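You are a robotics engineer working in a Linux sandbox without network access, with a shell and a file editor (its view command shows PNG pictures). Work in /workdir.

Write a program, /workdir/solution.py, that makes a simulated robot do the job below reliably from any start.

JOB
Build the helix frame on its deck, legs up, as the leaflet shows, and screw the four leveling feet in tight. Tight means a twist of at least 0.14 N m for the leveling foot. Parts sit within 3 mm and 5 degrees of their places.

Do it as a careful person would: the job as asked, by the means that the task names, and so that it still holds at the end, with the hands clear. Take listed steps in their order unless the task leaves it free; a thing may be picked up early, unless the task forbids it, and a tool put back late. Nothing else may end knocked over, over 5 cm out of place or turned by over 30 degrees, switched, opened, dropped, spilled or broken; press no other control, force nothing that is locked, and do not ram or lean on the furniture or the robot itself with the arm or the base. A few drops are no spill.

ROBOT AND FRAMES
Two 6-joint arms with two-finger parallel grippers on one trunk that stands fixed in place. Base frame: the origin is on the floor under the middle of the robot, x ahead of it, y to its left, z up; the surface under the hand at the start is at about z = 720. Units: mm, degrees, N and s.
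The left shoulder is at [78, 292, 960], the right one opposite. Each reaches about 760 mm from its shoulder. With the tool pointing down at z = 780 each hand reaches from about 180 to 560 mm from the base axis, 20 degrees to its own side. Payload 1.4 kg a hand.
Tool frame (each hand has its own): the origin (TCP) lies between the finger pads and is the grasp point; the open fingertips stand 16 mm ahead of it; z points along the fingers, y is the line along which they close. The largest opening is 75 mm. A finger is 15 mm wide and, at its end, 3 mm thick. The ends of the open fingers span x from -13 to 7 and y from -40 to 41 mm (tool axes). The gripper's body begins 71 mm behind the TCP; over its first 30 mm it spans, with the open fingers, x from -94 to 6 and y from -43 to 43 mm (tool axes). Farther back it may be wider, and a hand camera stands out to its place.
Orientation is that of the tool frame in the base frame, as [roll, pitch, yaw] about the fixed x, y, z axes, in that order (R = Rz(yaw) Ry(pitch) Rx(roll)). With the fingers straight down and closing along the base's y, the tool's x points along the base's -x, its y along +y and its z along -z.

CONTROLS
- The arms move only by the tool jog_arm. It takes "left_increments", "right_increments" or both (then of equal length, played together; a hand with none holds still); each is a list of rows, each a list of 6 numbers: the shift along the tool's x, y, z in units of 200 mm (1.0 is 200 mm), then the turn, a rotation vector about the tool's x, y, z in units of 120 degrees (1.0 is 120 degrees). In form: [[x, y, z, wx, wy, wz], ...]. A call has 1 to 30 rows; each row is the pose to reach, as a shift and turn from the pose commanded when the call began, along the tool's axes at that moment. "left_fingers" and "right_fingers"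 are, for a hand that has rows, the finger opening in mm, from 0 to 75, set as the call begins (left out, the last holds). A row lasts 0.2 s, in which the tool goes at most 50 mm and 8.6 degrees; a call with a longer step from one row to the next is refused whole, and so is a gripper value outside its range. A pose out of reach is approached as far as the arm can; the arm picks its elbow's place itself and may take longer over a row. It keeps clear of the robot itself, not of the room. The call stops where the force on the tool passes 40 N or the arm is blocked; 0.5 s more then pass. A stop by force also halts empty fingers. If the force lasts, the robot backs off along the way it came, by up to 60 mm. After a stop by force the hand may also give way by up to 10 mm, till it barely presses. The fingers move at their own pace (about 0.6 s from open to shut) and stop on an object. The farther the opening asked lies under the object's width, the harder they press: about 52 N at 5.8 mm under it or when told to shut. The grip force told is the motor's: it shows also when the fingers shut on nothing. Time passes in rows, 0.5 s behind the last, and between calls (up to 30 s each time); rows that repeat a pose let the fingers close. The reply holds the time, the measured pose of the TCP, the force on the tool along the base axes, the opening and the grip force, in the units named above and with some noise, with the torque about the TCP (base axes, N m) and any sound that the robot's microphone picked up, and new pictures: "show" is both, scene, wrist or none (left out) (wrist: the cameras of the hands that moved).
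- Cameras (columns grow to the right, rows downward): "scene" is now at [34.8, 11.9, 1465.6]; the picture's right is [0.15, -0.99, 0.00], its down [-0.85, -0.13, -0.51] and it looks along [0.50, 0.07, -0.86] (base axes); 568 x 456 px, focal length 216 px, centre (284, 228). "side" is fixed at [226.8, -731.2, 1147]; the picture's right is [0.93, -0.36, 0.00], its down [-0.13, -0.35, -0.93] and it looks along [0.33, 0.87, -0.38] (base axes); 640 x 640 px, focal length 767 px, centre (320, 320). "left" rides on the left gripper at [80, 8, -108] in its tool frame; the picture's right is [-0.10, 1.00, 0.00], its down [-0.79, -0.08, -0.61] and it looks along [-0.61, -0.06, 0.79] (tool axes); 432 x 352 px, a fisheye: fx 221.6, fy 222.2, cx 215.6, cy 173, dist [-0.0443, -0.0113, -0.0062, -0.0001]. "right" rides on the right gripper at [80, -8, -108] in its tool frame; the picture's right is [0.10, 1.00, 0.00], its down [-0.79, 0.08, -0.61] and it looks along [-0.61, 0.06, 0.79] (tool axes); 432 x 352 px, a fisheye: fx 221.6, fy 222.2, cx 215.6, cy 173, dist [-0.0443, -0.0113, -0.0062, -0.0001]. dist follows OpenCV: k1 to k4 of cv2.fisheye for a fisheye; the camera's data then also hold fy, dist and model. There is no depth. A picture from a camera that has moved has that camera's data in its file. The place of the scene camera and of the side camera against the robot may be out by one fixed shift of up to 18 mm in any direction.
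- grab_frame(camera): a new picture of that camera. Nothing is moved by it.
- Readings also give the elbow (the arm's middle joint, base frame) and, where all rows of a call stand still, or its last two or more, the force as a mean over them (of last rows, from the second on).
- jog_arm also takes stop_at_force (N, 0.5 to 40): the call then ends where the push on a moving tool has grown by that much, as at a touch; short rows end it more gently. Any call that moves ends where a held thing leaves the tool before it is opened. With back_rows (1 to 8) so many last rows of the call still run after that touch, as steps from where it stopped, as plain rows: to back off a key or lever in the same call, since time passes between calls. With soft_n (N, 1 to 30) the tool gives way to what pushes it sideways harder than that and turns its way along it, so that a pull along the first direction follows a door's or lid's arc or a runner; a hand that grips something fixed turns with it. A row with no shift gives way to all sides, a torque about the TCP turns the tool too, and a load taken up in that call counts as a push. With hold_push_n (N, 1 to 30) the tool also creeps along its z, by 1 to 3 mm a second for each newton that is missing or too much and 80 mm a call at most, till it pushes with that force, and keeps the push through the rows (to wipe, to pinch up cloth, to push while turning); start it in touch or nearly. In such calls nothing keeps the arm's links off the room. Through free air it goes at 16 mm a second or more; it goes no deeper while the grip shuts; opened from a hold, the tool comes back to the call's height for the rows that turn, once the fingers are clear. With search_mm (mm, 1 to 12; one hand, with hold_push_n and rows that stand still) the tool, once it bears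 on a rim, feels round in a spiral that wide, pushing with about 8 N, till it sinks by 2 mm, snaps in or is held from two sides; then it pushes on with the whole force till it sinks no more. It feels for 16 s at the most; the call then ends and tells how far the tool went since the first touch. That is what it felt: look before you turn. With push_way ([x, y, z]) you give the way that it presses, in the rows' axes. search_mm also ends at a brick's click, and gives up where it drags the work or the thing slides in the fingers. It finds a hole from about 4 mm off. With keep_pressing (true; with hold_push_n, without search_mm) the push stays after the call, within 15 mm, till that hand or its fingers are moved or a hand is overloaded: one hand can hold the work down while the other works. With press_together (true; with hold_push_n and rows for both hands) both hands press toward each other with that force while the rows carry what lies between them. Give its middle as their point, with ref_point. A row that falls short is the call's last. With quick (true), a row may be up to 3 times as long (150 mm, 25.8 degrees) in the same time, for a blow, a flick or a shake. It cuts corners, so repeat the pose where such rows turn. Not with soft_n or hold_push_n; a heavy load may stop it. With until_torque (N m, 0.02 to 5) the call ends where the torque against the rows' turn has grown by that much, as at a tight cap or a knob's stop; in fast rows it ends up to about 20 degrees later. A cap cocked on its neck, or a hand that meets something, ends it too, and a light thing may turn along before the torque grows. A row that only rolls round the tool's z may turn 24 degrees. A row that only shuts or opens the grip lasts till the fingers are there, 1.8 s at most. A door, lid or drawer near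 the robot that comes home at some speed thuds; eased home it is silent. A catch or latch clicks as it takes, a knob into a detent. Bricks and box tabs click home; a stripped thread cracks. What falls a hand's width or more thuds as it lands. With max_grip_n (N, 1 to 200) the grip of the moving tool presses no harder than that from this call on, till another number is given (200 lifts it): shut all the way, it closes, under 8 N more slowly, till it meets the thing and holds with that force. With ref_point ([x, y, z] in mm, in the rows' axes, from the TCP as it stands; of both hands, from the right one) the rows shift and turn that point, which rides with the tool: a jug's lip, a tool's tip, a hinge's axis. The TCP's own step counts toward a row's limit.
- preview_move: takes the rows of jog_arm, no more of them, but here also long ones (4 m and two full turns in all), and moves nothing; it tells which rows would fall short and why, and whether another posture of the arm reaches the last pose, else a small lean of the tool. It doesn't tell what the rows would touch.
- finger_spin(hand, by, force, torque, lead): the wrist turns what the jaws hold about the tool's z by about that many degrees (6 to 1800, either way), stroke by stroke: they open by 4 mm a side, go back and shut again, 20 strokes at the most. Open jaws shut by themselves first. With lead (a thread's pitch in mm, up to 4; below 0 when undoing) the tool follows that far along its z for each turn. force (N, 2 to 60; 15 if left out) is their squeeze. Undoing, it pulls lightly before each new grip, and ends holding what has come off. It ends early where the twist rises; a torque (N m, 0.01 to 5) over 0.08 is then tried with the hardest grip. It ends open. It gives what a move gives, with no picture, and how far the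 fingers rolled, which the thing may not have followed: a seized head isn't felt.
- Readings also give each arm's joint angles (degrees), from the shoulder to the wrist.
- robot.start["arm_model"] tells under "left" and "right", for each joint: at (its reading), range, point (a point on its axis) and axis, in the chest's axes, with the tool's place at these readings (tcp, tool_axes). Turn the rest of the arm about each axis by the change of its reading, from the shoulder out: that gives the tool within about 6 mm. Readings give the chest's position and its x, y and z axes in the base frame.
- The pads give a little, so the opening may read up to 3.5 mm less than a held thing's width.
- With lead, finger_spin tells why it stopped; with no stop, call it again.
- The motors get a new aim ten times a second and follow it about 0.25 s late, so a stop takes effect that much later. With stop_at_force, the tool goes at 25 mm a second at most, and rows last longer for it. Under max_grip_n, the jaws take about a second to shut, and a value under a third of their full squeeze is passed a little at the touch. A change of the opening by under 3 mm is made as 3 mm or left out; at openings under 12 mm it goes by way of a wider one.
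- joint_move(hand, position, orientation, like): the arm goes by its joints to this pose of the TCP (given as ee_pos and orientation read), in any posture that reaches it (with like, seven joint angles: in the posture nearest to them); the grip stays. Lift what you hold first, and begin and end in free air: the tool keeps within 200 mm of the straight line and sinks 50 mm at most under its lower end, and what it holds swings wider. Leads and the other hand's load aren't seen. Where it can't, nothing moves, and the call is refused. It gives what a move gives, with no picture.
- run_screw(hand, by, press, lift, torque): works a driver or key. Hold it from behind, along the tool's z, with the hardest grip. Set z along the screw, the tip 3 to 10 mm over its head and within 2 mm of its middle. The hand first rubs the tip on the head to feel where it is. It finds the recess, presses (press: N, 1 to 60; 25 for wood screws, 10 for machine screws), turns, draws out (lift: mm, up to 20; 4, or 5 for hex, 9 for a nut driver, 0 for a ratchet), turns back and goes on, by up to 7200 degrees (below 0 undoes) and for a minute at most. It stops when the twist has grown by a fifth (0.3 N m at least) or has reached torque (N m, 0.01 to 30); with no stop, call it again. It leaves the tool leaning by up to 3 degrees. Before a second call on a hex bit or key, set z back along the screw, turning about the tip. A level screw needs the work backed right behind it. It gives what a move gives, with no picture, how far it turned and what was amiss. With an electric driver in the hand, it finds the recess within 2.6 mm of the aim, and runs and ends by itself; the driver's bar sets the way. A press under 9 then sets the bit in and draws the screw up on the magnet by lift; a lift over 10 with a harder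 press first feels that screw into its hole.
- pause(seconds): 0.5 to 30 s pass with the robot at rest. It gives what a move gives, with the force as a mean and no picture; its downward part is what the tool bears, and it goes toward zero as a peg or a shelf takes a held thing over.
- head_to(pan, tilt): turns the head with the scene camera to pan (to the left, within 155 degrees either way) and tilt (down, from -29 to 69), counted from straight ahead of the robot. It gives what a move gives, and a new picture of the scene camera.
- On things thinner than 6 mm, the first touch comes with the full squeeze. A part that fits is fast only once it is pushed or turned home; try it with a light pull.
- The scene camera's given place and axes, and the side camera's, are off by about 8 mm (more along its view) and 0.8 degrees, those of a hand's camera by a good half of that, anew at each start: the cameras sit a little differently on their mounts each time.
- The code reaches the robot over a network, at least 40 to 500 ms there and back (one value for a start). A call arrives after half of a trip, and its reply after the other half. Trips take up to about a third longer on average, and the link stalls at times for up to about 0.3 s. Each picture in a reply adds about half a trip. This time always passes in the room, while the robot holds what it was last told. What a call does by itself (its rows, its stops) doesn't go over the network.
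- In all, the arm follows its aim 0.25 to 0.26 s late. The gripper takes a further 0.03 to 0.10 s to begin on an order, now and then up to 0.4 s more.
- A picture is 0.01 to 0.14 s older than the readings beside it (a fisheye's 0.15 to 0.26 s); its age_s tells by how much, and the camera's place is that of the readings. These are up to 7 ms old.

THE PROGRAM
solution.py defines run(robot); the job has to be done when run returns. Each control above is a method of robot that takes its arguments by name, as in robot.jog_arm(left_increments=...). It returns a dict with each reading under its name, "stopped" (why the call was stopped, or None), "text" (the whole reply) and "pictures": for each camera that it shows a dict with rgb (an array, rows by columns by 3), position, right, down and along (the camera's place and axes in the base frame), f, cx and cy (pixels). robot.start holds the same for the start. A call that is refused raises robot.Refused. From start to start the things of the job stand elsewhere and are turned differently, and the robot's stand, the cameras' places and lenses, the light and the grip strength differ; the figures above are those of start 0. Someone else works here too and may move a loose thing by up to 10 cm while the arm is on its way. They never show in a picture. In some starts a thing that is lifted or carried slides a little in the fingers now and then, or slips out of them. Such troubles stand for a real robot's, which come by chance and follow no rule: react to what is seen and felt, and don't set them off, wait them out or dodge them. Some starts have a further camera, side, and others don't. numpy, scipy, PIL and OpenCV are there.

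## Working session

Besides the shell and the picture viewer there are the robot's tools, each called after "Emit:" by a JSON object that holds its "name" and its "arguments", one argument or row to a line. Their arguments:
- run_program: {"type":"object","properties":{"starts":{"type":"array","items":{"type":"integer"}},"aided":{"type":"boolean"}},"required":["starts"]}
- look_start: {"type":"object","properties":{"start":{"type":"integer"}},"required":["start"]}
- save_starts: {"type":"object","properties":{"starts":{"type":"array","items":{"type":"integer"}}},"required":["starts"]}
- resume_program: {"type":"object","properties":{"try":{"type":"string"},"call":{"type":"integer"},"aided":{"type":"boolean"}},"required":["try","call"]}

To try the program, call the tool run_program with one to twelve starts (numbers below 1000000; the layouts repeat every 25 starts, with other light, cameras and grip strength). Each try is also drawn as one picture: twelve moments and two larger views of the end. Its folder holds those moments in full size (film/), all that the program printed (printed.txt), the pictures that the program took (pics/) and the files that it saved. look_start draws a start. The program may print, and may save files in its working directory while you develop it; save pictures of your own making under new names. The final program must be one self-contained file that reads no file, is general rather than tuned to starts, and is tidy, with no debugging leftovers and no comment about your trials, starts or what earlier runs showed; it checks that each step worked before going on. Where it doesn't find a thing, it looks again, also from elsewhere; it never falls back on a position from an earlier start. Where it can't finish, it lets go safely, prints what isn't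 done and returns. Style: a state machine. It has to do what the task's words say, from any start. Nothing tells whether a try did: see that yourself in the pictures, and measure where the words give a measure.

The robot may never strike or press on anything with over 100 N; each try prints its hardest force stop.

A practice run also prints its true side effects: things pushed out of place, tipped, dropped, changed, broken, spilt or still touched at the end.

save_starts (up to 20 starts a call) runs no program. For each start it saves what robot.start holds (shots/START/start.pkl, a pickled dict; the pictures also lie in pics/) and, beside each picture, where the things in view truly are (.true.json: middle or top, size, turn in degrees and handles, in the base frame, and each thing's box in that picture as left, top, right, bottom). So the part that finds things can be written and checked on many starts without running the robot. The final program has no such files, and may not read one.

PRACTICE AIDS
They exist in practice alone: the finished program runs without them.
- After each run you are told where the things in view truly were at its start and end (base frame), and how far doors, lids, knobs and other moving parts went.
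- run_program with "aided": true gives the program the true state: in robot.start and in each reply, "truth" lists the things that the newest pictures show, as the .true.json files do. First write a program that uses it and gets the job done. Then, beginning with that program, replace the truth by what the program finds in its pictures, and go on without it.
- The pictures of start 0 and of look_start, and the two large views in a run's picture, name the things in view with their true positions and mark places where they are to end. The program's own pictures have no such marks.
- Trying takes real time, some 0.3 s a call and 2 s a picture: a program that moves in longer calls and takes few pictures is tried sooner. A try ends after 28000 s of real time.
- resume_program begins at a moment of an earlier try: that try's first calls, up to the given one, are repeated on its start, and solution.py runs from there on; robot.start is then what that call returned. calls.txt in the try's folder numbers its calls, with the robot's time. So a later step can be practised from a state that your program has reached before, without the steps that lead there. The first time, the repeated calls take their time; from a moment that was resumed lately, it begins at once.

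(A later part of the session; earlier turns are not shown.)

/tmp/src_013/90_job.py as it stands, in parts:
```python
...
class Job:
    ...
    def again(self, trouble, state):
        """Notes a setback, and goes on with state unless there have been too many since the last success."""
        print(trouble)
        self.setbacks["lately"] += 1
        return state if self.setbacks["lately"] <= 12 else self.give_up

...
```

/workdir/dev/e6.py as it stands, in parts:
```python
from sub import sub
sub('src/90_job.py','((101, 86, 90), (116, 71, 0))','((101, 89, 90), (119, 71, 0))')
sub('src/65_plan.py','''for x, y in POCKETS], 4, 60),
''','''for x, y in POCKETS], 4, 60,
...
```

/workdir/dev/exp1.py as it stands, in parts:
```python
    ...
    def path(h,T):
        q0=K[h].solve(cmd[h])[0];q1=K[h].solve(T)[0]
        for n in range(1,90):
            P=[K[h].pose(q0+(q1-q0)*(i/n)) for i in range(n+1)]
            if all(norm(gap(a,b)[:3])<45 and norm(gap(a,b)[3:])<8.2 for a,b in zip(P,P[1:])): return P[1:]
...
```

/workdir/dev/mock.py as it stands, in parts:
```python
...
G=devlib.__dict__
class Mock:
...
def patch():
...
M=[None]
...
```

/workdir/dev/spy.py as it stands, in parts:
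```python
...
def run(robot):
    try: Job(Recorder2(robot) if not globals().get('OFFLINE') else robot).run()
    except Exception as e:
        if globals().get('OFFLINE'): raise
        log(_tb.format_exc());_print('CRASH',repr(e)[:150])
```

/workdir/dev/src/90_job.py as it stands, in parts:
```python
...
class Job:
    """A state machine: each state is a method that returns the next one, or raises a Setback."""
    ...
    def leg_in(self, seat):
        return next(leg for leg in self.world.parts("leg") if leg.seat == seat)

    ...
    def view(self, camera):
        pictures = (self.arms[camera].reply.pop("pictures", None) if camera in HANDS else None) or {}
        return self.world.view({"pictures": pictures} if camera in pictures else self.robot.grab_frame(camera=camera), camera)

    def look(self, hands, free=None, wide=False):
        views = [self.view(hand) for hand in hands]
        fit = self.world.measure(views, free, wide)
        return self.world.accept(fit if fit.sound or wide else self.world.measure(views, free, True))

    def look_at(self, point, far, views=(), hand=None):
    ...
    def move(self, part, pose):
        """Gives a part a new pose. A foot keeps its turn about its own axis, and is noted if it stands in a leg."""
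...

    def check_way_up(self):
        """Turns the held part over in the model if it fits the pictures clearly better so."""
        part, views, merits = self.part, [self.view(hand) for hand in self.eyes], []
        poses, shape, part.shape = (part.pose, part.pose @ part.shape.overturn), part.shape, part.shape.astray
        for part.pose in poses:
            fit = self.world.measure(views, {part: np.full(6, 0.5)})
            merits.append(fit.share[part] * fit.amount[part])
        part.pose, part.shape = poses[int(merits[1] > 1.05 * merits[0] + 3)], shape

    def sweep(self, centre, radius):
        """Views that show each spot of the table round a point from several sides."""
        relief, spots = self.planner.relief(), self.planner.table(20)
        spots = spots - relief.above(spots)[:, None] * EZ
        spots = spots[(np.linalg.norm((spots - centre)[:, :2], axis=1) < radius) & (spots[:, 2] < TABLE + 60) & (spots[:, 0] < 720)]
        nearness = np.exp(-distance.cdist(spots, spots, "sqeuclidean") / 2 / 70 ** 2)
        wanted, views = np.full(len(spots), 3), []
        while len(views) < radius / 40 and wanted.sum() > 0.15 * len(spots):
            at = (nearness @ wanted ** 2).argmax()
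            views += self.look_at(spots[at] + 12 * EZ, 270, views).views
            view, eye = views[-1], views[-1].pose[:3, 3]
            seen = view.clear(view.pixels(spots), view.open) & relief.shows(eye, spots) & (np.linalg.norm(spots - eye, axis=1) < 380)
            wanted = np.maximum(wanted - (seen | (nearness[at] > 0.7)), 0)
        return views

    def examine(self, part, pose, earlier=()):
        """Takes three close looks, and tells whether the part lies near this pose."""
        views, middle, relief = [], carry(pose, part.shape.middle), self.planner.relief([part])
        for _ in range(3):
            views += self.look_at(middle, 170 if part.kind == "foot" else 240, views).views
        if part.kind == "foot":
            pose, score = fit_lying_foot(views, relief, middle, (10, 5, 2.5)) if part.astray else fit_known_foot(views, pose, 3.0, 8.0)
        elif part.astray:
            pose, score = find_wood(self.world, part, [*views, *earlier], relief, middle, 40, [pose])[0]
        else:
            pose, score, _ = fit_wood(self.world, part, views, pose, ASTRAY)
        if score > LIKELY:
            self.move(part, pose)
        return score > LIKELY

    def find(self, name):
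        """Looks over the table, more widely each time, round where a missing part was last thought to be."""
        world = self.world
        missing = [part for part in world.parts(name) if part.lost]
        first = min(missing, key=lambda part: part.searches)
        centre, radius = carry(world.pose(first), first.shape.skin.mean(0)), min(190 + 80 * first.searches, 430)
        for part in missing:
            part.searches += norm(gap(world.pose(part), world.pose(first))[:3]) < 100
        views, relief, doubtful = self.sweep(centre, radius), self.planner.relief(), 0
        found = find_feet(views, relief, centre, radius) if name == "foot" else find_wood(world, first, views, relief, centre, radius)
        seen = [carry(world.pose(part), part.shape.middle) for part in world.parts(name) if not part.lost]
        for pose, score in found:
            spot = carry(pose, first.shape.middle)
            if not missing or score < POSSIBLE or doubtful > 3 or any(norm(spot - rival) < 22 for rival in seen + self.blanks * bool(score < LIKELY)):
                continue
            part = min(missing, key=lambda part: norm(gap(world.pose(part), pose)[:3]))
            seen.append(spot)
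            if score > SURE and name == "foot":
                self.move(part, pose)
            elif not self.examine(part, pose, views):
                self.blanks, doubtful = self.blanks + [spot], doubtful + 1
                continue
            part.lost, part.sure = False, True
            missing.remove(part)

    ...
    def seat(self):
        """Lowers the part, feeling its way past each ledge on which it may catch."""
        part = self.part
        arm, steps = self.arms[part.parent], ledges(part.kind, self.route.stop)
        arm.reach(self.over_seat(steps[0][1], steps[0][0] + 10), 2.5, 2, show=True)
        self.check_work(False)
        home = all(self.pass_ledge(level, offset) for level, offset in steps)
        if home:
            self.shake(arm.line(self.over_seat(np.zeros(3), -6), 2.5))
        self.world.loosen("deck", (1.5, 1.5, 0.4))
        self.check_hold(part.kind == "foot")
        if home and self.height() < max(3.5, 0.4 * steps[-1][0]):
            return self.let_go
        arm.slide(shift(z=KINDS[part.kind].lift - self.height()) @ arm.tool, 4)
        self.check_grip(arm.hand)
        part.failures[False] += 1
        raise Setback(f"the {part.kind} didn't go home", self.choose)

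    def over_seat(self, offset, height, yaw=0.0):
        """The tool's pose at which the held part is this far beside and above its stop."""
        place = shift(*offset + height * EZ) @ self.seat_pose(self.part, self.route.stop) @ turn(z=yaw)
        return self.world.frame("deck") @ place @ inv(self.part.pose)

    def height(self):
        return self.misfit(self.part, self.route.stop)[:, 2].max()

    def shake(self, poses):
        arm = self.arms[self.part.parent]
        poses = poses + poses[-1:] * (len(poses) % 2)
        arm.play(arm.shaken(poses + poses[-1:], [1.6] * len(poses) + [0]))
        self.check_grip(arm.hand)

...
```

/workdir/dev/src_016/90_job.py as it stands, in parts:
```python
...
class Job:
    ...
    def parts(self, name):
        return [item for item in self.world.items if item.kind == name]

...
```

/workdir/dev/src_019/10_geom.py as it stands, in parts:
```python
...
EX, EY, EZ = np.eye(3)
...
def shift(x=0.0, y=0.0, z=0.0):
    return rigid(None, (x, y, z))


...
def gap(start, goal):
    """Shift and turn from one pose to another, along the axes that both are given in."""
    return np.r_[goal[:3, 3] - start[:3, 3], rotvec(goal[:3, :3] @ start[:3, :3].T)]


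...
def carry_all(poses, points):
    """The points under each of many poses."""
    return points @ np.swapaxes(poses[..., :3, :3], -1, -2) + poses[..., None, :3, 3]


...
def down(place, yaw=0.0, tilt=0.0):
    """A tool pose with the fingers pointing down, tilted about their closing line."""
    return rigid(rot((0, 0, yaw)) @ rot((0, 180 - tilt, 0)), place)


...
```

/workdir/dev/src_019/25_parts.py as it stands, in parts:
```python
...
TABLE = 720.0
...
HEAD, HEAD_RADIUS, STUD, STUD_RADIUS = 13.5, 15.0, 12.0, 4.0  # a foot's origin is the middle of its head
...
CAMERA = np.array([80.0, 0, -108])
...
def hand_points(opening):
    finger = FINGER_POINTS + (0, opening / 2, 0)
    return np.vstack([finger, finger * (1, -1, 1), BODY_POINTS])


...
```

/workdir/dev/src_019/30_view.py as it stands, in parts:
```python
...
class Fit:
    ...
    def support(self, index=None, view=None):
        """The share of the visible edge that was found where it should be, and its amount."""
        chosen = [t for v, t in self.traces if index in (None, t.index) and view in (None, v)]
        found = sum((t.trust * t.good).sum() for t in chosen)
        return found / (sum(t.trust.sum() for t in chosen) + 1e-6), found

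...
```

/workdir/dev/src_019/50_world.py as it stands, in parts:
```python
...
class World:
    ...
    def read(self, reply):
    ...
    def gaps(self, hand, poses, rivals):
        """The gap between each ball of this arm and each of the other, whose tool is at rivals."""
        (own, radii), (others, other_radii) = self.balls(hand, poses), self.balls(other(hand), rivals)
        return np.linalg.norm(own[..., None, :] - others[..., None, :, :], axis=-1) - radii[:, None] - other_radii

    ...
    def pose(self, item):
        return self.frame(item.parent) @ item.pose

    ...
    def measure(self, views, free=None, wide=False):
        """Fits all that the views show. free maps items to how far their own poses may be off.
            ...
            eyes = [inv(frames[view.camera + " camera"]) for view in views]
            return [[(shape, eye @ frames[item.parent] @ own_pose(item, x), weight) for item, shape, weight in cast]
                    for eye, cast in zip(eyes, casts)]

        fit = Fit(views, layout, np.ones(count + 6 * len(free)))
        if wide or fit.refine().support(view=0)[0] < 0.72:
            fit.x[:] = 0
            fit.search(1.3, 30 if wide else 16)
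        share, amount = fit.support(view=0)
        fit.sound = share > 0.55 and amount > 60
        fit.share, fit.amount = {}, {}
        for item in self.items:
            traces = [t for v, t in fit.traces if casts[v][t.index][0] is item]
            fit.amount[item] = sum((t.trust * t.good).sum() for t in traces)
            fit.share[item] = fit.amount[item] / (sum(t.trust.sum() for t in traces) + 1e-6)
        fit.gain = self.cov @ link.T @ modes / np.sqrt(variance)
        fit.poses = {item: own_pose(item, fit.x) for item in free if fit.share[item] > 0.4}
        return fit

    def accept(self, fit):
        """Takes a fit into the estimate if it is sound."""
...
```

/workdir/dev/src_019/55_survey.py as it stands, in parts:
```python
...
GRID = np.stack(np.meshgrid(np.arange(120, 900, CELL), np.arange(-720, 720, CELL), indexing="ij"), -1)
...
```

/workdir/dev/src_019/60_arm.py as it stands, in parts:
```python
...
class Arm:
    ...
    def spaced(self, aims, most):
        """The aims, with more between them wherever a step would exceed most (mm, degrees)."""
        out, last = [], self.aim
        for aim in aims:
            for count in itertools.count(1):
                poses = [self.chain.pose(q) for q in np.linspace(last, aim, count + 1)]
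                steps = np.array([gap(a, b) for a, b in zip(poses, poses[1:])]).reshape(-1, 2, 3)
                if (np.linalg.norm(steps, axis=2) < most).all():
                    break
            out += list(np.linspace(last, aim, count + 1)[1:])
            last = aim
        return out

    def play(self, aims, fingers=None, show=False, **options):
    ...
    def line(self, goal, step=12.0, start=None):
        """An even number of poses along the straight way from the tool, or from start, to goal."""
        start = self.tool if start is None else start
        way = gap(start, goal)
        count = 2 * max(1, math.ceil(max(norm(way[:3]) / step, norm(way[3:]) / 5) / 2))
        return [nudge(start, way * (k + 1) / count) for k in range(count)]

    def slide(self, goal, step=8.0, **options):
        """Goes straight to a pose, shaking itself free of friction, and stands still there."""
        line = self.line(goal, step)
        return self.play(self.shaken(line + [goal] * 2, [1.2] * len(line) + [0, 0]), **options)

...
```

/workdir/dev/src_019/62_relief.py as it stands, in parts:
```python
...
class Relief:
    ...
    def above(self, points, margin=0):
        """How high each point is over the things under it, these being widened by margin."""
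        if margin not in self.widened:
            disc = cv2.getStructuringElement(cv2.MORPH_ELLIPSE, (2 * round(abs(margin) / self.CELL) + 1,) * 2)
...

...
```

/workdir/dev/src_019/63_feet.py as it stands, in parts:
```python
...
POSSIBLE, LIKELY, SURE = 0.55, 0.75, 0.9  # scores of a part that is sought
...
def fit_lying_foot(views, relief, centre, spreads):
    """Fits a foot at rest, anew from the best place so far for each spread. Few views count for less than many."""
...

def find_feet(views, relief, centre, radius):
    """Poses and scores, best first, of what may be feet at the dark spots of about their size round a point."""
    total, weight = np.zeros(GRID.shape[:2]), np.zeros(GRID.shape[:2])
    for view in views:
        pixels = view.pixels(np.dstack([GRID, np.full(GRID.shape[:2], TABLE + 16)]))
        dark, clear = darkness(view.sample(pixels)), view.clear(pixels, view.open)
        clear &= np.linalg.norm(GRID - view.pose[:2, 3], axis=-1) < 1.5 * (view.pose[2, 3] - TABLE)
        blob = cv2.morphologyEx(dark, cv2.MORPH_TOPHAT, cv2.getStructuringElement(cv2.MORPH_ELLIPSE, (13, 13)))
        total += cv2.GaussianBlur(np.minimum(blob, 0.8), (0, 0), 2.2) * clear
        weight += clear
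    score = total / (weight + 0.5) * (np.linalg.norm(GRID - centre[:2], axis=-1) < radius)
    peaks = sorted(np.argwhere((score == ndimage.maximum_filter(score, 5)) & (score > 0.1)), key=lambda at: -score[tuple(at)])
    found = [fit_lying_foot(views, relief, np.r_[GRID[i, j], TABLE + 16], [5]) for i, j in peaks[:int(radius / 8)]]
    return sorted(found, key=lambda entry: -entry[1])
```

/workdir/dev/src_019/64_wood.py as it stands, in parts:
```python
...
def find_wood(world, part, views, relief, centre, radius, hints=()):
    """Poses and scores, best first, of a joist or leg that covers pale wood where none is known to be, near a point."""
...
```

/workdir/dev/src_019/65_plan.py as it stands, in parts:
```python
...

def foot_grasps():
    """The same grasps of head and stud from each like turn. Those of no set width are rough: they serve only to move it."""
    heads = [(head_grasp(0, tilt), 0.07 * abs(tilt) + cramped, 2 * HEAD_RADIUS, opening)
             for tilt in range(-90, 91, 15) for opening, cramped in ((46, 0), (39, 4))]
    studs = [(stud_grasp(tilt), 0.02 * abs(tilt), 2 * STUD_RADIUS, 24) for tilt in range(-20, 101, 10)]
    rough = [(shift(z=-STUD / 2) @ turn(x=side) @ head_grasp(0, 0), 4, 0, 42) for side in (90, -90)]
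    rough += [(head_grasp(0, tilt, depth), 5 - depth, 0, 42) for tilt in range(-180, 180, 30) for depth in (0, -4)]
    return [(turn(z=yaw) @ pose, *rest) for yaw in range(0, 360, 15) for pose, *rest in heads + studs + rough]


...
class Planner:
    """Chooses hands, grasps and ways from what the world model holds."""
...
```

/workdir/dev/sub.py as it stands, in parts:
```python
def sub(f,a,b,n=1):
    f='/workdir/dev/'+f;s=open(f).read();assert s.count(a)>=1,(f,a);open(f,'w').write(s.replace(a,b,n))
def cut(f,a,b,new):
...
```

```bash
cd /workdir/dev; cat sub.py; cat > /tmp/e1.py <<'EOF'
import sys; sys.path.insert(0,'/workdir/dev')
from sub import *
# 1. joint steps
sub('60_arm.py','''        """The aims, with more between them wherever a step would exceed most (mm, degrees)."""
        out, last = [], self.aim
        for aim in aims:
            for count in itertools.count(1):''','''        """The aims, with more between them wherever a step would exceed most (mm, degrees) or rush a joint."""
        out, last = [], self.aim
        for aim in aims:
            for count in itertools.count(1 + int(abs(aim - last).max() / (most[1] + 2))):''')
sub('90_job.py','''        views = [self.view(hand) for hand in hands]
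        fit = self.world.measure(views, free, wide)
        return self.world.accept(fit if fit.sound or wide else self.world.measure(views, free, True))
''','''        """Fits what these hands' cameras show; failing that, more widely and in new pictures."""
        fit, arm = self.world.measure([self.view(hand) for hand in hands], free, wide), self.arms[hands[0]]
        if not fit.sound:
            arm.play([arm.aim], show=True)
            fit = self.world.measure([self.view(hand) for hand in hands], free, True)
        return self.world.accept(fit)
''')
# 2. soundness
sub('50_world.py','''        share, amount = fit.support(view=0)
        fit.sound = share > 0.55 and amount > 60
''','''        (share, amount), (joint_share, joint_amount) = fit.support(view=0), fit.support()
        fit.sound = share > 0.55 and amount > 60 or joint_share > 0.7 and joint_amount > 150 and share * (amount + 20) >= amount / 2
''')
EOF
python3 /tmp/e1.py; grep -n "fit.sound = " src/50_world.py
```

```text
def sub(f,a,b,n=1):
    f='/workdir/dev/'+f;s=open(f).read();assert s.count(a)>=1,(f,a);open(f,'w').write(s.replace(a,b,n))
def cut(f,a,b,new):
    f='/workdir/dev/'+f;s=open(f).read();i=s.index(a);j=s.index(b,i);open(f,'w').write(s[:i]+new+s[j:])
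236:        fit.sound = share > 0.55 and amount > 60Traceback (most recent call last):
  File "/tmp/e1.py", line 4, in <module>
    sub('60_arm.py','''        """The aims, with more between them wherever a step would exceed most (mm, degrees)."""
    ~~~^^^^^^^^^^^^^^^^^^^^^^^^^^^^^^^^^^^^^^^^^^^^^^^^^^^^^^^^^^^^^^^^^^^^^^^^^^^^^^^^^^^^^^^^^^^^^^^^^^^^^^^^^^^^^^^
            out, last = [], self.aim
            ^^^^^^^^^^^^^^^^^^^^^^^^
    ...<3 lines>...
            for aim in aims:
            ^^^^^^^^^^^^^^^^
                for count in itertools.count(1 + int(abs(aim - last).max() / (most[1] + 2))):''')
                ^^^^^^^^^^^^^^^^^^^^^^^^^^^^^^^^^^^^^^^^^^^^^^^^^^^^^^^^^^^^^^^^^^^^^^^^^^^^^^^^^
  File "/workdir/dev/sub.py", line 2, in sub
    f='/workdir/dev/'+f;s=open(f).read();assert s.count(a)>=1,(f,a);open(f,'w').write(s.replace(a,b,n))
                          ~~~~^^^
FileNotFoundError: [Errno 2] No such file or directory: '/workdir/dev/60_arm.py'
```

```bash
cd /workdir/dev; grep -h "UNSOUND" ../runs/019_start1*/log.txt ../runs/018_*/log.txt | cut -c1-120 | head -50; grep -n "support(" src/*.py
```

```text
275 look r  W UNSOUND 0.34/219 inn [0.0 0.0 0.0 0.0 0.0 0.0] | leg 0.08/4 d[0.0 0.0 0.0 0.0 0.0 0.0] T est-true [0.5 -1.
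339 look r  W UNSOUND 0.37/157 inn [0.0 0.0 0.0 0.0 0.0 0.0]
247 look l + W UNSOUND 0.55/60 inn [0.0 0.0 0.0 0.0 0.0 0.0] | leg 0.52/84 d[0.0 0.0 0.0 0.0 0.0 0.0] T est-true [0.9 -0
258 look l + W UNSOUND 0.69/51 inn [0.0 0.0 0.0 0.0 0.0 0.0] | leg 0.55/67 d[0.0 0.0 0.0 0.0 0.0 0.0] T est-true [0.9 -0
283 look l  W UNSOUND 0.31/211 inn [0.0 0.0 0.0 0.0 0.0 0.0]
288 look l  W UNSOUND 0.37/307 inn [0.0 0.0 0.0 0.0 0.0 0.0]
289 look l  W UNSOUND 0.37/295 inn [0.0 0.0 0.0 0.0 0.0 0.0]
291 look l  W UNSOUND 0.40/309 inn [0.0 0.0 0.0 0.0 0.0 0.0]
292 look l  W UNSOUND 0.39/298 inn [0.0 0.0 0.0 0.0 0.0 0.0]
293 look l  W UNSOUND 0.54/221 inn [0.0 0.0 0.0 0.0 0.0 0.0]
294 look l  W UNSOUND 0.31/407 inn [0.0 0.0 0.0 0.0 0.0 0.0]
414 look r + W UNSOUND 0.10/9 inn [0.0 0.0 0.0 0.0 0.0 0.0] | leg 0.14/25 d[0.0 0.0 0.0 0.0 0.0 0.0] T est-true [5.9 -60
424 look r + W UNSOUND 0.25/12 inn [0.0 0.0 0.0 0.0 0.0 0.0] | leg 0.27/35 d[0.0 0.0 0.0 0.0 0.0 0.0] T est-true [5.9 -6
244 look l + W UNSOUND 0.58/49 inn [0.0 0.0 0.0 0.0 0.0 0.0] | leg 0.75/62 d[0.0 0.0 0.0 0.0 0.0 0.0] T est-true [-0.4 0
16 look r  W UNSOUND 0.42/204 inn [0.0 0.0 0.0 0.0 0.0 0.0]
217 look r  W UNSOUND 0.86/46 inn [0.0 0.0 0.0 0.0 0.0 0.0]
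192 look r  W UNSOUND 0.55/73 inn [0.0 0.0 0.0 0.0 0.0 0.0]
223 look r + W UNSOUND 0.53/221 inn [0.0 0.0 0.0 0.0 0.0 0.0] | long joist 0.23/62 d[0.0 0.0 0.0 0.0 0.0 0.0] T est-true
334 look l + W UNSOUND 0.53/217 inn [0.0 0.0 0.0 0.0 0.0 0.0] | long joist 0.80/198 d[0.0 0.0 0.0 0.0 0.0 0.0] T est-tru
src/30_view.py:207:    def support(self, index=None, view=None):
src/30_view.py:251:            share, amount = self.refine((5, 3, 2)).support()
src/50_world.py:232:        if wide or fit.refine().support(view=0)[0] < 0.72:
src/50_world.py:235:        share, amount = fit.support(view=0)
src/55_survey.py:53:            share, amount = fit.support()
src/64_wood.py:42:    share, amount = fit.support()
```

```bash
cd /workdir/dev; cat > /tmp/e1.py <<'EOF'
import sys; sys.path.insert(0,'/workdir/dev')
from sub import *
# 1. joint steps
sub('src/60_arm.py','''        """The aims, with more between them wherever a step would exceed most (mm, degrees)."""
        out, last = [], self.aim
        for aim in aims:
            for count in itertools.count(1):''','''        """The aims, with more between them wherever a step would exceed most (mm, degrees) or rush a joint."""
        out, last = [], self.aim
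        for aim in aims:
            for count in itertools.count(1 + int(abs(aim - last).max() / (1.2 * most[1]))):''')
sub('src/90_job.py','''        views = [self.view(hand) for hand in hands]
        fit = self.world.measure(views, free, wide)
        return self.world.accept(fit if fit.sound or wide else self.world.measure(views, free, True))
''','''        """Fits what these hands' cameras show; failing that, more widely and in new pictures."""
        fit, arm = self.world.measure([self.view(hand) for hand in hands], free, wide), self.arms[hands[0]]
        if not fit.sound:
            arm.play([arm.aim], show=True)
            fit = self.world.measure([self.view(hand) for hand in hands], free, True)
        return self.world.accept(fit)
''')
# 2. soundness
sub('src/50_world.py','''        share, amount = fit.support(view=0)
        fit.sound = share > 0.55 and amount > 60
''','''        (share, amount), (joint_share, joint_amount) = fit.support(view=0), fit.support()
        fit.sound = share > 0.55 and amount > 60 or share > 0.45 and joint_share > 0.65 and joint_amount > 150
''')
# 3. a foot that has caught in its leg
sub('src/90_job.py','''        if home and self.height() < max(3.5, 0.4 * steps[-1][0]):
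            return self.let_go
''','''        if home and self.height() < max(3.5, 0.4 * steps[-1][0]) or part.kind == "foot" and self.has_caught():
            return self.let_go
''')
sub('src/90_job.py','''    def over_seat(self, offset, height, yaw=0.0):''','''    def has_caught(self):
        """Lifts the held foot a little. If its leg comes along, the foot is in it, and both are set down again."""
        arm, leg = self.arms[self.part.parent], self.leg_in(self.route.stop)
        start = arm.tool
        arm.slide(shift(z=16) @ start, 4, show=True)
        rest, views = leg.pose, [self.view(hand) for hand in self.eyes]
        low, high = (self.merit(leg, pose, views) for pose in (rest, shift(z=gap(start, arm.tool)[2]) @ rest))
        if high > low + 3:
            self.shake(arm.line(shift(z=-4) @ start, 2.5))
        return high > low + 3

    def over_seat(self, offset, height, yaw=0.0):''')
cut('src/90_job.py','''    def check_way_up(self):''','''    def sweep(self, centre''','''    def merit(self, part, pose, views):
        """How well a part would fit these views if it had this pose."""
        own, part.pose = part.pose, pose
        fit = self.world.measure(views, {part: np.full(6, 0.5)})
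        part.pose = own
        return fit.share[part] * fit.amount[part]

    def check_way_up(self):
        """Turns the held part over in the model if it fits the pictures clearly better so."""
        part, views = self.part, [self.view(hand) for hand in self.eyes]
        overturned, shape, part.shape = part.pose @ part.shape.overturn, part.shape, part.shape.astray
        if self.merit(part, overturned, views) > 1.05 * self.merit(part, part.pose, views) + 3:
            part.pose = overturned
        part.shape = shape

''')
# 4. grasps from which the camera sees the head from below
sub('src/25_parts.py' if 'def foot_grasps' in open('/workdir/dev/src/25_parts.py').read() else 'src/65_plan.py','''0.07 * abs(tilt) + cramped, 2 * HEAD_RADIUS''','''0.07 * abs(tilt) + 0.12 * max(tilt - 35, 0) + cramped, 2 * HEAD_RADIUS''')
# 6. seated feet
sub('src/90_job.py','''        if score > LIKELY:
            self.move(part, pose)
        return score > LIKELY
''','''        there = score > (POSSIBLE if part.kind == "foot" and part.seat is not None else LIKELY)
        if there:
            self.move(part, pose)
        return there
''')
sub('src/90_job.py','''            if score > SURE and name == "foot":
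''','''            if score > SURE and not first.done and self.part is None:
''')
EOF
python3 /tmp/e1.py; sed -n 1,74p src/64_wood.py; grep -n "def gap" -A6 src/10_geom.py; cat src/62_relief.py
```

```text
# ---------------------------------------------------------------- finding a stray joist or leg

def stray_wood(world, part, views):
    """Copies of these views that show the odds for pale wood where no other is known to be. That tells its colours."""
    blocks = [carry(world.pose(item), block) for item in world.items if item is not part and not item.lost and item.kind != "foot"
              for block in item.shape.blocks if np.ptp(block[:, 2]) > 10 or item.kind == "long joist"]
    pieces = [np.vstack(ends) for block in blocks for ends in itertools.pairwise(np.linspace(block[:4], block[4:], 9))]
    counts, strays = collections.defaultdict(lambda: np.zeros((2, 32, 32, 16))), [copy.copy(view) for view in views]
    for view in strays:
        known = np.zeros(view.open.shape, np.uint8)
        for piece in pieces:
            if (carry(inv(view.pose), piece)[:, 2] > 0).all():
                cv2.fillConvexPoly(known, cv2.convexHull(np.rint(view.pixels(piece)).astype(np.int32)), 1)
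        red, green, blue = np.log(view.image + 6).transpose(2, 0, 1)
        view.tones = np.clip([50 * (red - green) + 6, 22 * (red - blue) + 4, 6 * green - 18], 0, [[[31]], [[31]], [[15]]]).astype(int)
        spots = view.on_level(np.indices(known.shape)[::-1].transpose(1, 2, 0), TABLE)
        view.usable = view.open & ~ndimage.binary_dilation(known, iterations=2) & (np.linalg.norm(spots - view.pose[:3, 3], axis=-1) < 520)
        for count, mask in zip(counts[view.camera], (view.open & ndimage.binary_erosion(known, iterations=2), view.usable)):
            np.add.at(count, tuple(view.tones[:, mask]), 1)
    for view in strays:
        wood, rest = (ndimage.gaussian_filter(count, 0.7) / (count.sum() + 1) for count in counts[view.camera])
        odds = ((wood - rest - 5e-5) / (wood + rest + 5e-5))[tuple(view.tones)].astype(np.float32)
        view.odds = cv2.GaussianBlur(cv2.medianBlur(odds, 3), (0, 0), 0.7)
        view.image = np.dstack([100 + 14 * view.odds] * 3)
        view.odds = view.odds * view.usable
    return strays


def fit_wood(world, part, views, pose, sigma):
    """The pose near the given one at which a joist or leg best fits these views, its score and the weight of evidence."""
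    eyes = [inv(view.pose) for view in views]
    others = [(item.shape, world.pose(item)) for item in world.items if item is not part and not item.lost]
    middle = shift(*part.shape.middle)

    def place(x):
        return pose @ middle @ twist(x) @ inv(middle)

    def layout(x):
        return [[(part.shape, eye @ place(x), 1.0), *((shape, eye @ at, 0.0) for shape, at in others)] for eye in eyes]

    fit = Fit(views, layout, sigma).search(reach=16, seeds=3)
    share, amount = fit.support()
    return place(fit.x), 1.5 * share * min(1.0, amount / 60), sum((t.trust * t.good * t.quality).sum() for _, t in fit.traces)


def find_wood(world, part, views, relief, centre, radius, hints=()):
    """Poses and scores, best first, of a joist or leg that covers pale wood where none is known to be, near a point."""
    strays, rng, size = stray_wood(world, part, views), np.random.default_rng(0), np.ptp(part.shape.boxes[0], axis=0)
    along = size == size.max()
    body = np.stack(np.meshgrid(*[np.linspace(-0.42, 0.42, 1 + int(n ** 0.5 / 1.5)) * n for n in size]), -1).reshape(-1, 3)

    def odds(points):
        return np.array([view.sample(view.pixels(points), view.odds) for view in strays])

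    def rate(poses):
        points = carry_all(poses, body)
        areas = [abs(lengthen(view.pose[:3, 3] - poses[:, :3, 3])[:, None] @ poses[:, :3, :3])[:, 0] @ (size.min() / size) for view in views]
        gaps = relief.above(points, -4)
        return (odds(points).mean(2) * areas).sum(0) - 0.03 * (gaps.min(1) - 8).clip(0) + 0.03 * gaps.clip(None, 0).mean(1)

    spots = np.r_[centre[:2], TABLE] + rng.uniform((-radius, -radius, 4), (radius, radius, 80), (60000, 3))
    spots = spots[np.argsort(0.01 * abs(relief.above(spots) - 10) - odds(spots).sum(0))[:600]]
    starts = list(hints)
    for lie in (np.eye(4), turn(x=90)):
        poses = np.array([planar(*spot, yaw) @ lie for spot in spots for yaw in rng.uniform(0, 180, 5)])
        for scale, kept in ((1.0, 50), (1.0, 30), (0.6, 20), (0.4, 20), (0.25, 20), (0, 1)):
            poses = np.repeat(poses[np.argsort(-rate(poses))[:kept]], 30, axis=0)
            noise = rng.normal(size=(2, len(poses), 3)) * scale * (np.arange(len(poses)) % 30 > 0)[:, None]
            poses[:, :3, 3] += (poses[:, :3, :3] @ (noise[0] * (4 + size / 12))[..., None])[..., 0]
            poses[:, :3, :3] = poses[:, :3, :3] @ Rotation.from_rotvec(noise[1] * (8 / size.max() + 0.04 + 0.2 * along)).as_matrix()
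        starts.append(poses[0] @ shift(*-part.shape.middle))
    found = [fit_wood(world, part, strays + views, start @ flip, np.r_[5, 5, 5, 3 + 9 * along])
             for start in starts for flip in (np.eye(4), part.shape.overturn)]
    return [entry[:2] for entry in sorted(found, key=lambda entry: -entry[2] * entry[1] ** 0.5)]
81:def gap(start, goal):
82-    """Shift and turn from one pose to another, along the axes that both are given in."""
83-    return np.r_[goal[:3, 3] - start[:3, 3], rotvec(goal[:3, :3] @ start[:3, :3].T)]
84-
85-
86-def nudge(pose, six):
87-    """The pose shifted, and turned about its own origin, along the outer axes."""
# ---------------------------------------------------------------- obstacles

class Relief:
    """The height of whatever stands on each spot of the table."""

    LOW, CELL, SIZE = np.array([-100.0, -850.0]), 2.0, (550, 850)

    def __init__(self, blocks):
        self.heights = np.full(self.SIZE, TABLE, np.float32)
        self.widened = {0: self.heights}
        for block in sorted(blocks, key=lambda block: block[:, 2].max()):
            outline = np.rint((block[:, 1::-1] - self.LOW[::-1]) * 16 / self.CELL).astype(np.int32)
            cv2.fillConvexPoly(self.heights, cv2.convexHull(outline), float(block[:, 2].max()), shift=4)

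    def above(self, points, margin=0):
        """How high each point is over the things under it, these being widened by margin."""
        if margin not in self.widened:
            disc = cv2.getStructuringElement(cv2.MORPH_ELLIPSE, (2 * round(abs(margin) / self.CELL) + 1,) * 2)
            self.widened[margin] = (cv2.dilate if margin > 0 else cv2.erode)(self.heights, disc)
        cell = np.clip(np.rint((points[..., :2] - self.LOW) / self.CELL), 0, np.array(self.SIZE) - 1).astype(int)
        return points[..., 2] - self.widened[margin][cell[..., 0], cell[..., 1]]

    def shows(self, eyes, points):
        """Whether nothing stands between eyes and what lies just over these points."""
        rays = eyes - points
        shares = np.geomspace(0.05, 0.7, 24).reshape(-1, *[1] * rays.ndim)
        return self.above(points + 12 * EZ + shares * rays).min(0) > 0


def fences(deck, joist_rack):
    """Blocks that keep the hands off the robot's own plate, shoulders and neck, the leaflet behind the deck and the wall."""
    back = carry(deck, DECK.blocks[0])[:, 0].max() + 28
    left = carry(joist_rack, JOIST_RACK.blocks[0])[:, 1].max() + 90
    boxes = [box((-100, 145), span(0, 820), (TABLE, 865)), box((-100, 1000), (max(left, 440), 850), (TABLE, 1500))]
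    boxes += [box((-100, 120), span(y, 120), (TABLE, 1050)) for y in (-300, 300)] + [box((-100, 100), span(0, 240), (TABLE, 1500))]
    boxes += [box((back + 0.4 * h, 1000), span(deck[1, 3] - 30, 520), (TABLE, TABLE + h + 20)) for h in range(0, 280, 20)]
    return [corners(block) for block in boxes]
```

```bash
cd /workdir/dev; cat > /tmp/e2.py <<'EOF'
import sys; sys.path.insert(0,'/workdir/dev')
from sub import *
sub('src/90_job.py','score > SURE and not first.done and self.part is None','score > SURE and self.part is None')
sub('src/90_job.py','''        found = find_feet(views, relief, centre, radius) if name == "foot" else find_wood(world, first, views, relief, centre, radius)
''','''        if name == "foot":
            found = find_feet(views, relief, centre, radius, [world.pose(leg)[:3, 3] + HEAD * EZ for leg in world.parts("leg") if leg.done])
        else:
            found = find_wood(world, first, views, relief, centre, radius)
''')
sub('src/63_feet.py','''def find_feet(views, relief, centre, radius):
    """Poses and scores, best first, of what may be feet at the dark spots of about their size round a point."""''','''def find_feet(views, relief, centre, radius, hints):
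    """Poses and scores, best first, of what may be feet at the hints, and at the dark spots of about their size round a point."""''')
sub('src/63_feet.py','''    found = [fit_lying_foot(views, relief, np.r_[GRID[i, j], TABLE + 16], [5]) for i, j in peaks[:int(radius / 8)]]
    return sorted(found, key=lambda entry: -entry[1])''','''    spots = [*hints, *(np.r_[GRID[i, j], TABLE + 16] for i, j in peaks[:int(radius / 8)])]
    return sorted((fit_lying_foot(views, relief, spot, [5]) for spot in spots), key=lambda entry: -entry[1])''')
EOF
python3 /tmp/e2.py; cat devlib.py | head -20; (python3 mock.py 0 1 2 3 4 5 6 7 8 9 10 11 12 > /tmp/m1.txt 2>&1 & python3 mock.py 13 14 15 16 17 18 19 20 21 22 23 24 > /tmp/m2.txt 2>&1; wait); cat /tmp/m1.txt /tmp/m2.txt | cut -c1-260
```

```text
import glob, json, pickle, os, sys
def source(skip=()):
    return '\n\n'.join(open(f).read() for f in sorted(glob.glob('/workdir/dev/src/*.py')) if os.path.basename(f)[:2] not in skip)
for _f in sorted(glob.glob('/workdir/dev/src/*.py')):
    exec(compile(open(_f).read(),_f,'exec'))
np.set_printoptions(precision=2,suppress=True,linewidth=170)
def loadpic(base):
    p=json.load(open(base+'.json')); p['rgb']=cv2.imread(base+'.png')[:,:,::-1].copy(); return p
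def things(s):
    seen={}
    for f in sorted(glob.glob(f'/workdir/shots/{s}/pics/*.true.json')):
        for t in json.load(open(f))['things']: seen[(t['name'],tuple(t['centre']))]=t
    return list(seen.values())
def overlay(fit,v=0,sc=2):
    view=fit.views[v]
    im=cv2.resize(view.rgb[:,:,::-1],None,fx=sc,fy=sc,interpolation=cv2.INTER_CUBIC).copy()
    scene=fit.layout(fit.x)
    for k,t in fit.traces:
        if k!=v: continue
        uv=view.project(carry(scene[v][t.index][1],t.points))
0 t=1366 calls=634 pics=343 cpu=15 lL16 lL16 lL16 cL14 cL14 cL15 gL7 gR13 gR15 gR16 fL12 fR14 fR16 fR16 {} [('choose', 6), ('bring', 2), ('spin', 2)] []
1 t=1498 calls=698 pics=372 cpu=23 lL6 lL14 lL16 cLr3 cR12 cL13 cL14 gR13 gR15 gR10 gR16 fRp-0H fRp4H fR14 fR15! {} [('choose', 9), ('bring', 3), ('spin', 3)] []
2 t=1339 calls=626 pics=333 cpu=20 lR14 lL16 lL16 cL5 cL15 cL16! gR13 gR16 gR16 gR16 fR4 fR16 fR16! fR16 {} [('choose', 8), ('bring', 3), ('spin', 2)] []
3 t=1429 calls=665 pics=360 cpu=16 lR10 lL14 lL15 cLr6 cR15 cL13 cL15 gR8 gR13 gR16 gR16 fR10 fR12 fR16 fR16 {} [('choose', 5), ('bring', 3), ('spin', 2)] []
4 t=1458 calls=662 pics=354 cpu=25 lL13 lL14 lL16 cLr6 cR16 cL15 cL16 gR13 gR16 gR16 gR16! fRp4H fRp4H fR7 fR16 {} [('choose', 10), ('bring', 3), ('hand_over', 3)] []
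5 t=1442 calls=662 pics=358 cpu=22 lL16 lL16 lL16 cL14 cL15 cL15 gRr7 gL16 gR13 gR15 gR16 fRp4H fR10 fR15 fR16 {} [('choose', 8), ('bring', 3), ('take', 2)] []
6 t=1333 calls=617 pics=331 cpu=19 lL16 lL16 lL16! cL12 cL16 cL16 gR10 gR16 gR16 gR16 fR14 fR16 fR16 fR16! {} [('choose', 7), ('bring', 3), ('spin', 2)] []
7 t=1407 calls=653 pics=358 cpu=22 lL15 lL16 lL16 cLr6 cR16 cL15 cL15 gR13 gR16 gR16 gR16 fR14 fR14 fR16! fRd-19L fR14 {} [('choose', 9), ('bring', 3), ('take', 2)] []
8 t=1463 calls=661 pics=354 cpu=25 lL14! lR15 lL16 cLr6 cR16 cL14 cL16 gR15 gR16 gR16 gR16 fRp4H fRp4H fR13 fR16 {'hand_over hand': -535} [('choose', 10), ('bring', 3), ('hand_over', 3)] []
9 t=1405 calls=655 pics=345 cpu=21 lR14 lL15 lL16 cL12 cL14 cL15! gR13 gR16 gR16 gR16 fRp2H fR16 fR16! fR16 {} [('choose', 7), ('bring', 3), ('spin', 3)] []
10 t=1430 calls=666 pics=359 cpu=23 lR14 lL14 lL16 cL12 cL14 cL14! gR13 gR16 gR16 gR16 fRp4H fR14 fR14 fRd-19L fR14 {} [('choose', 9), ('bring', 3), ('spin', 2)] []
11 t=1375 calls=632 pics=340 cpu=19 lL14 lL14! lL16 cLr6 cR16 cL14 cL16 gR15 gR16 gR16 gR16 fR14 fR14! fR16 fR16 {} [('choose', 6), ('bring', 3), ('take', 2)] []
12 t=1350 calls=624 pics=337 cpu=18 lL16 lL16 lL16 cL10 cL15 cL15 gR10 gR13 gR16 gR16 fR14 fR16! fR16 fR16 {} [('choose', 6), ('bring', 3), ('spin', 2)] []
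13 t=1415 calls=660 pics=355 cpu=16 lL12 lL16 lL16 cL10 cL13 cL15 gR10 gR16 gR16 gR16 fRp4H fR12 fR14 fR16 {} [('choose', 6), ('bring', 2), ('spin', 2)] []
14 t=1357 calls=623 pics=337 cpu=20 lL15 lL16 lL16 cL11 cL16 cL16 gR10 gR15! gR16 gR16 fR2 fR15 fR16 fR16 {} [('choose', 9), ('bring', 3), ('spin', 2)] []
15 t=1440 calls=682 pics=366 cpu=20 lL14 lL16 lL16 cLr3 cR12 cL14 cL15 gR8 gR13 gR16 gR16 fR5 fR10 fR16 fR16! {} [('choose', 7), ('bring', 3), ('spin', 3)] []
16 t=1355 calls=621 pics=329 cpu=18 lL16 lL16 lL16! cL12 cL16 cL16 gR10 gR15! gR16 gR16 fRp3H fR12 fR14 fR16! {} [('choose', 6), ('bring', 3), ('spin', 2)] []
17 t=1472 calls=663 pics=354 cpu=25 lL15 lL16 lL16 cLr6 cR16 cL15 cL15 gR10 gR13 gR16 gR16 fRp4H fRp4H! fR14 fR14 {} [('choose', 10), ('bring', 3), ('hand_over', 3)] []
18 t=1355 calls=624 pics=337 cpu=20 lL16 lL16 lL16 cL14 cL16 cL16 gR10 gR15! gR16 gR16 fR14 fL14 fR14 fR16 {} [('choose', 8), ('bring', 3), ('spin', 2)] []
19 t=1425 calls=654 pics=358 cpu=22 lL14 lL15 lL16 cLr6 cR16 cL15 cL16 gR13 gR15 gR16 gR16 fR10 fR16 fR16! fRd-19L fR16 {} [('choose', 9), ('bring', 3), ('take', 3)] []
20 t=1459 calls=681 pics=365 cpu=19 lLr-4 lR6 lL14 lL16 cLr6 cR15 cL13 cL14 gR13 gR15 gR10 gR16 fR12 fR13 fR15! fR16! {} [('choose', 6), ('bring', 3), ('take', 3)] []
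21 t=1415 calls=666 pics=360 cpu=21 lR15 lL15 lL16 cLr4 cR14 cL14 cL14 gR13 gR16 gR16 gR16 fRp2H fR16 fR16 fR16 {} [('choose', 7), ('bring', 3), ('take', 2)] []
22 t=1466 calls=662 pics=351 cpu=26 lR14 lL15 lL16! cLr6 cR16 cLr6 cR16 cL15 gR13 gR15 gR16 gR16 fRp2H! fRp4H fR12! fR16 {} [('choose', 10), ('bring', 3), ('hand_over', 3)] []
23 t=1391 calls=635 pics=341 cpu=23 lL12 lL16 lL16 cL15 cL16 cL16 gR9 gR13! gR16 gR16 fRp4H fR12 fR14 fR14 {} [('choose', 9), ('bring', 3), ('spin', 2)] []
24 t=1435 calls=652 pics=355 cpu=20 lL12 lL14 lL16! cLr6 cR16 cLr6 cR16 cL16 gR13 gR15 gR16 gR16 fR14 fR16 fR16 fR16 {} [('choose', 6), ('bring', 4), ('take', 3)] []
```

```bash
cd /workdir/dev; cat > mv1.py <<'EOF'
import mock
from mock import *
patch()
ov=Planner.vantage
def v(self,hand,point,far,favour,rivals):
    r=ov(self,hand,point,far,favour,rivals)
    if r is None:
        world, relief = self.world, self.relief()
        ahead = math.degrees(math.atan2(*(point - world.chains[hand].base)[1::-1]))
        options = np.array(list(itertools.product((0, 40, 90), range(-150, 151, 15), range(-30, 81, 10))))
        tools = np.array([down(point, ahead + yaw, tilt) @ shift(*(far + back) * np.array([0.24, 0, -0.97]) - CAMERA) for back, yaw, tilt in options])
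        room = world.room(hand, tools)
        u1=room>2;u2=u1&(relief.above(carry_all(tools, hand_points(75)), 16).min(1) > 25)
        g=np.min([world.gaps(hand, tools, rival).min((1, 2)) for rival in rivals],0)
        T=rivals[0]
        sys.stdout.write(f"  none {M[0].job.part.kind} watcher {hand} pt {point.round()} holder x{T[:3,0]} z{T[:3,2]} room {u1.sum()} clear {u2.sum()} gap>40 {(u2&(g>40)).sum()} maxgap {g[u2].max():.0f}\n")
    return r
Planner.vantage=v
for n in map(int,sys.argv[1:]):
    m=M[0]=Mock(n);m.txt='';G['print']=lambda *a:None
    m.job=Job(m);m.job.run();sys.stdout.write(f'{n} {m.txt}\n')
EOF
(python3 mv1.py 2 6 9 11 20 > /tmp/m1.txt 2>&1 & python3 mv1.py 16 17 22 23 24 > /tmp/m2.txt 2>&1; wait); cat /tmp/m1.txt /tmp/m2.txt | cut -c1-260; V=1 python3 mock.py 8 | cut -c1-300
```

```text
  none cross joist watcher right pt [240. -67. 783.] holder x[-0.03  1.    0.  ] z[-0.  0. -1.] room 308 clear 181 gap>40 0 maxgap -3
  none foot watcher left pt [254.  22. 860.] holder x[ 0.03 -1.    0.  ] z[-0. -0. -1.] room 314 clear 198 gap>40 0 maxgap 25
2  lR14 lL16 lL16 cL5 cL15 cL16! gR13 gR16 gR16 gR16 fR4 fR16 fR16! fR16
  none long joist watcher right pt [238.   1. 775.] holder x[-0.02  1.    0.  ] z[-0.  0. -1.] room 288 clear 172 gap>40 0 maxgap 40
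  none foot watcher left pt [253. 119. 860.] holder x[ 0.97 -0.24  0.  ] z[ 0. -0. -1.] room 343 clear 216 gap>40 0 maxgap 4
6  lL16 lL16 lL16! cL12 cL16 cL16 gR10 gR16 gR16 gR16 fR14 fR16 fR16 fR16!
  none cross joist watcher right pt [ 240. -102.  783.] holder x[-0.06  0.98 -0.17] z[ 0.01 -0.17 -0.98] room 305 clear 178 gap>40 0 maxgap -5
  none foot watcher left pt [251. -14. 860.] holder x[-0.2  -0.98  0.  ] z[-0. -0. -1.] room 301 clear 192 gap>40 0 maxgap 25
9  lR14 lL15 lL16 cL12 cL14 cL15! gR13 gR16 gR16 gR16 fRp2H fR16 fR16! fR16
  none long joist watcher right pt [237. -99. 775.] holder x[ 0.02  1.   -0.  ] z[ 0. -0. -1.] room 312 clear 188 gap>40 0 maxgap 13
  none foot watcher left pt [257.  19. 860.] holder x[-0.69  0.72  0.  ] z[-0. -0. -1.] room 310 clear 198 gap>40 0 maxgap 36
11  lL14 lL14! lL16 cLr6 cR16 cL14 cL16 gR15 gR16 gR16 gR16 fR14 fR14! fR16 fR16
  none foot watcher left pt [ 374. -226.  860.] holder x[-0.07  0.96 -0.26] z[ 0.02 -0.26 -0.97] room 85 clear 77 gap>40 0 maxgap 11
  none foot watcher left pt [358.   9. 860.] holder x[-0.56  0.83  0.  ] z[-0.  0. -1.] room 267 clear 248 gap>40 0 maxgap 29
20  lLr-4 lR6 lL14 lL16 cLr6 cR15 cL13 cL14 gR13 gR15 gR10 gR16 fR12 fR13 fR15! fR16!
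  none long joist watcher right pt [238.  11. 775.] holder x[-0.02  1.    0.  ] z[-0.  0. -1.] room 277 clear 166 gap>40 0 maxgap 40
  none leg watcher left pt [253. 130. 809.] holder x[ 0.02 -0.97 -0.26] z[-0.    0.26 -0.97] room 271 clear 155 gap>40 0 maxgap 27
  none foot watcher left pt [253. 129. 860.] holder x[ 0.97 -0.24  0.  ] z[ 0. -0. -1.] room 349 clear 220 gap>40 0 maxgap 3
16  lL16 lL16 lL16! cL12 cL16 cL16 gR10 gR15! gR16 gR16 fRp3H fR12 fR14 fR16!
  none foot watcher right pt [460.  97. 860.] holder x[0.52 0.48 0.71] z[ 0.52  0.48 -0.71] room 134 clear 123 gap>40 0 maxgap 20
17  lL15 lL16 lL16 cLr6 cR16 cL15 cL15 gR10 gR13 gR16 gR16 fRp4H fRp4H! fR14 fR14
  none long joist watcher right pt [ 255. -151.  775.] holder x[-0.01  0.98 -0.17] z[ 0.   -0.17 -0.98] room 312 clear 204 gap>40 0 maxgap 34
  none foot watcher right pt [446. -30. 860.] holder x[0.61 0.36 0.71] z[ 0.61  0.36 -0.71] room 214 clear 207 gap>40 0 maxgap 25
  none foot watcher left pt [ 449. -266.  860.] holder x[-0.24  0.83 -0.5 ] z[ 0.14 -0.48 -0.87] room 68 clear 56 gap>40 0 maxgap 17
22  lR14 lL15 lL16! cLr6 cR16 cLr6 cR16 cL15 gR13 gR15 gR16 gR16 fRp2H! fRp4H fR12! fR16
  none leg watcher left pt [257. 189. 809.] holder x[-0.03 -0.87 -0.5 ] z[ 0.02  0.5  -0.87] room 239 clear 153 gap>40 0 maxgap 35
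23  lL12 lL16 lL16 cL15 cL16 cL16 gR9 gR13! gR16 gR16 fRp4H fR12 fR14 fR14
  none long joist watcher right pt [ 265. -151.  775.] holder x[-0.05  0.98 -0.17] z[ 0.01 -0.17 -0.98] room 316 clear 219 gap>40 0 maxgap 35
24  lL12 lL14 lL16! cLr6 cR16 cLr6 cR16 cL16 gR13 gR15 gR16 gR16 fR14 fR16 fR16 fR16
305 left {'hand_over hand': -535} ['travel', 'hand_over', 'f', 'run'] from [271.16 310.06 982.01] z[ 0.01  0.   -1.  ] to [440.75 245.56 925.32] z[ 0.02 -0.82 -0.57] other [436.82 167.26 898.91] z[ 0.29  0.95 -0.12]
8 t=1463 calls=661 pics=354 cpu=26 lL14! lR15 lL16 cLr6 cR16 cL14 cL16 gR15 gR16 gR16 gR16 fRp4H fRp4H fR13 fR16 {'hand_over hand': -535} [('choose', 10), ('bring', 3), ('hand_over', 3)] []
```

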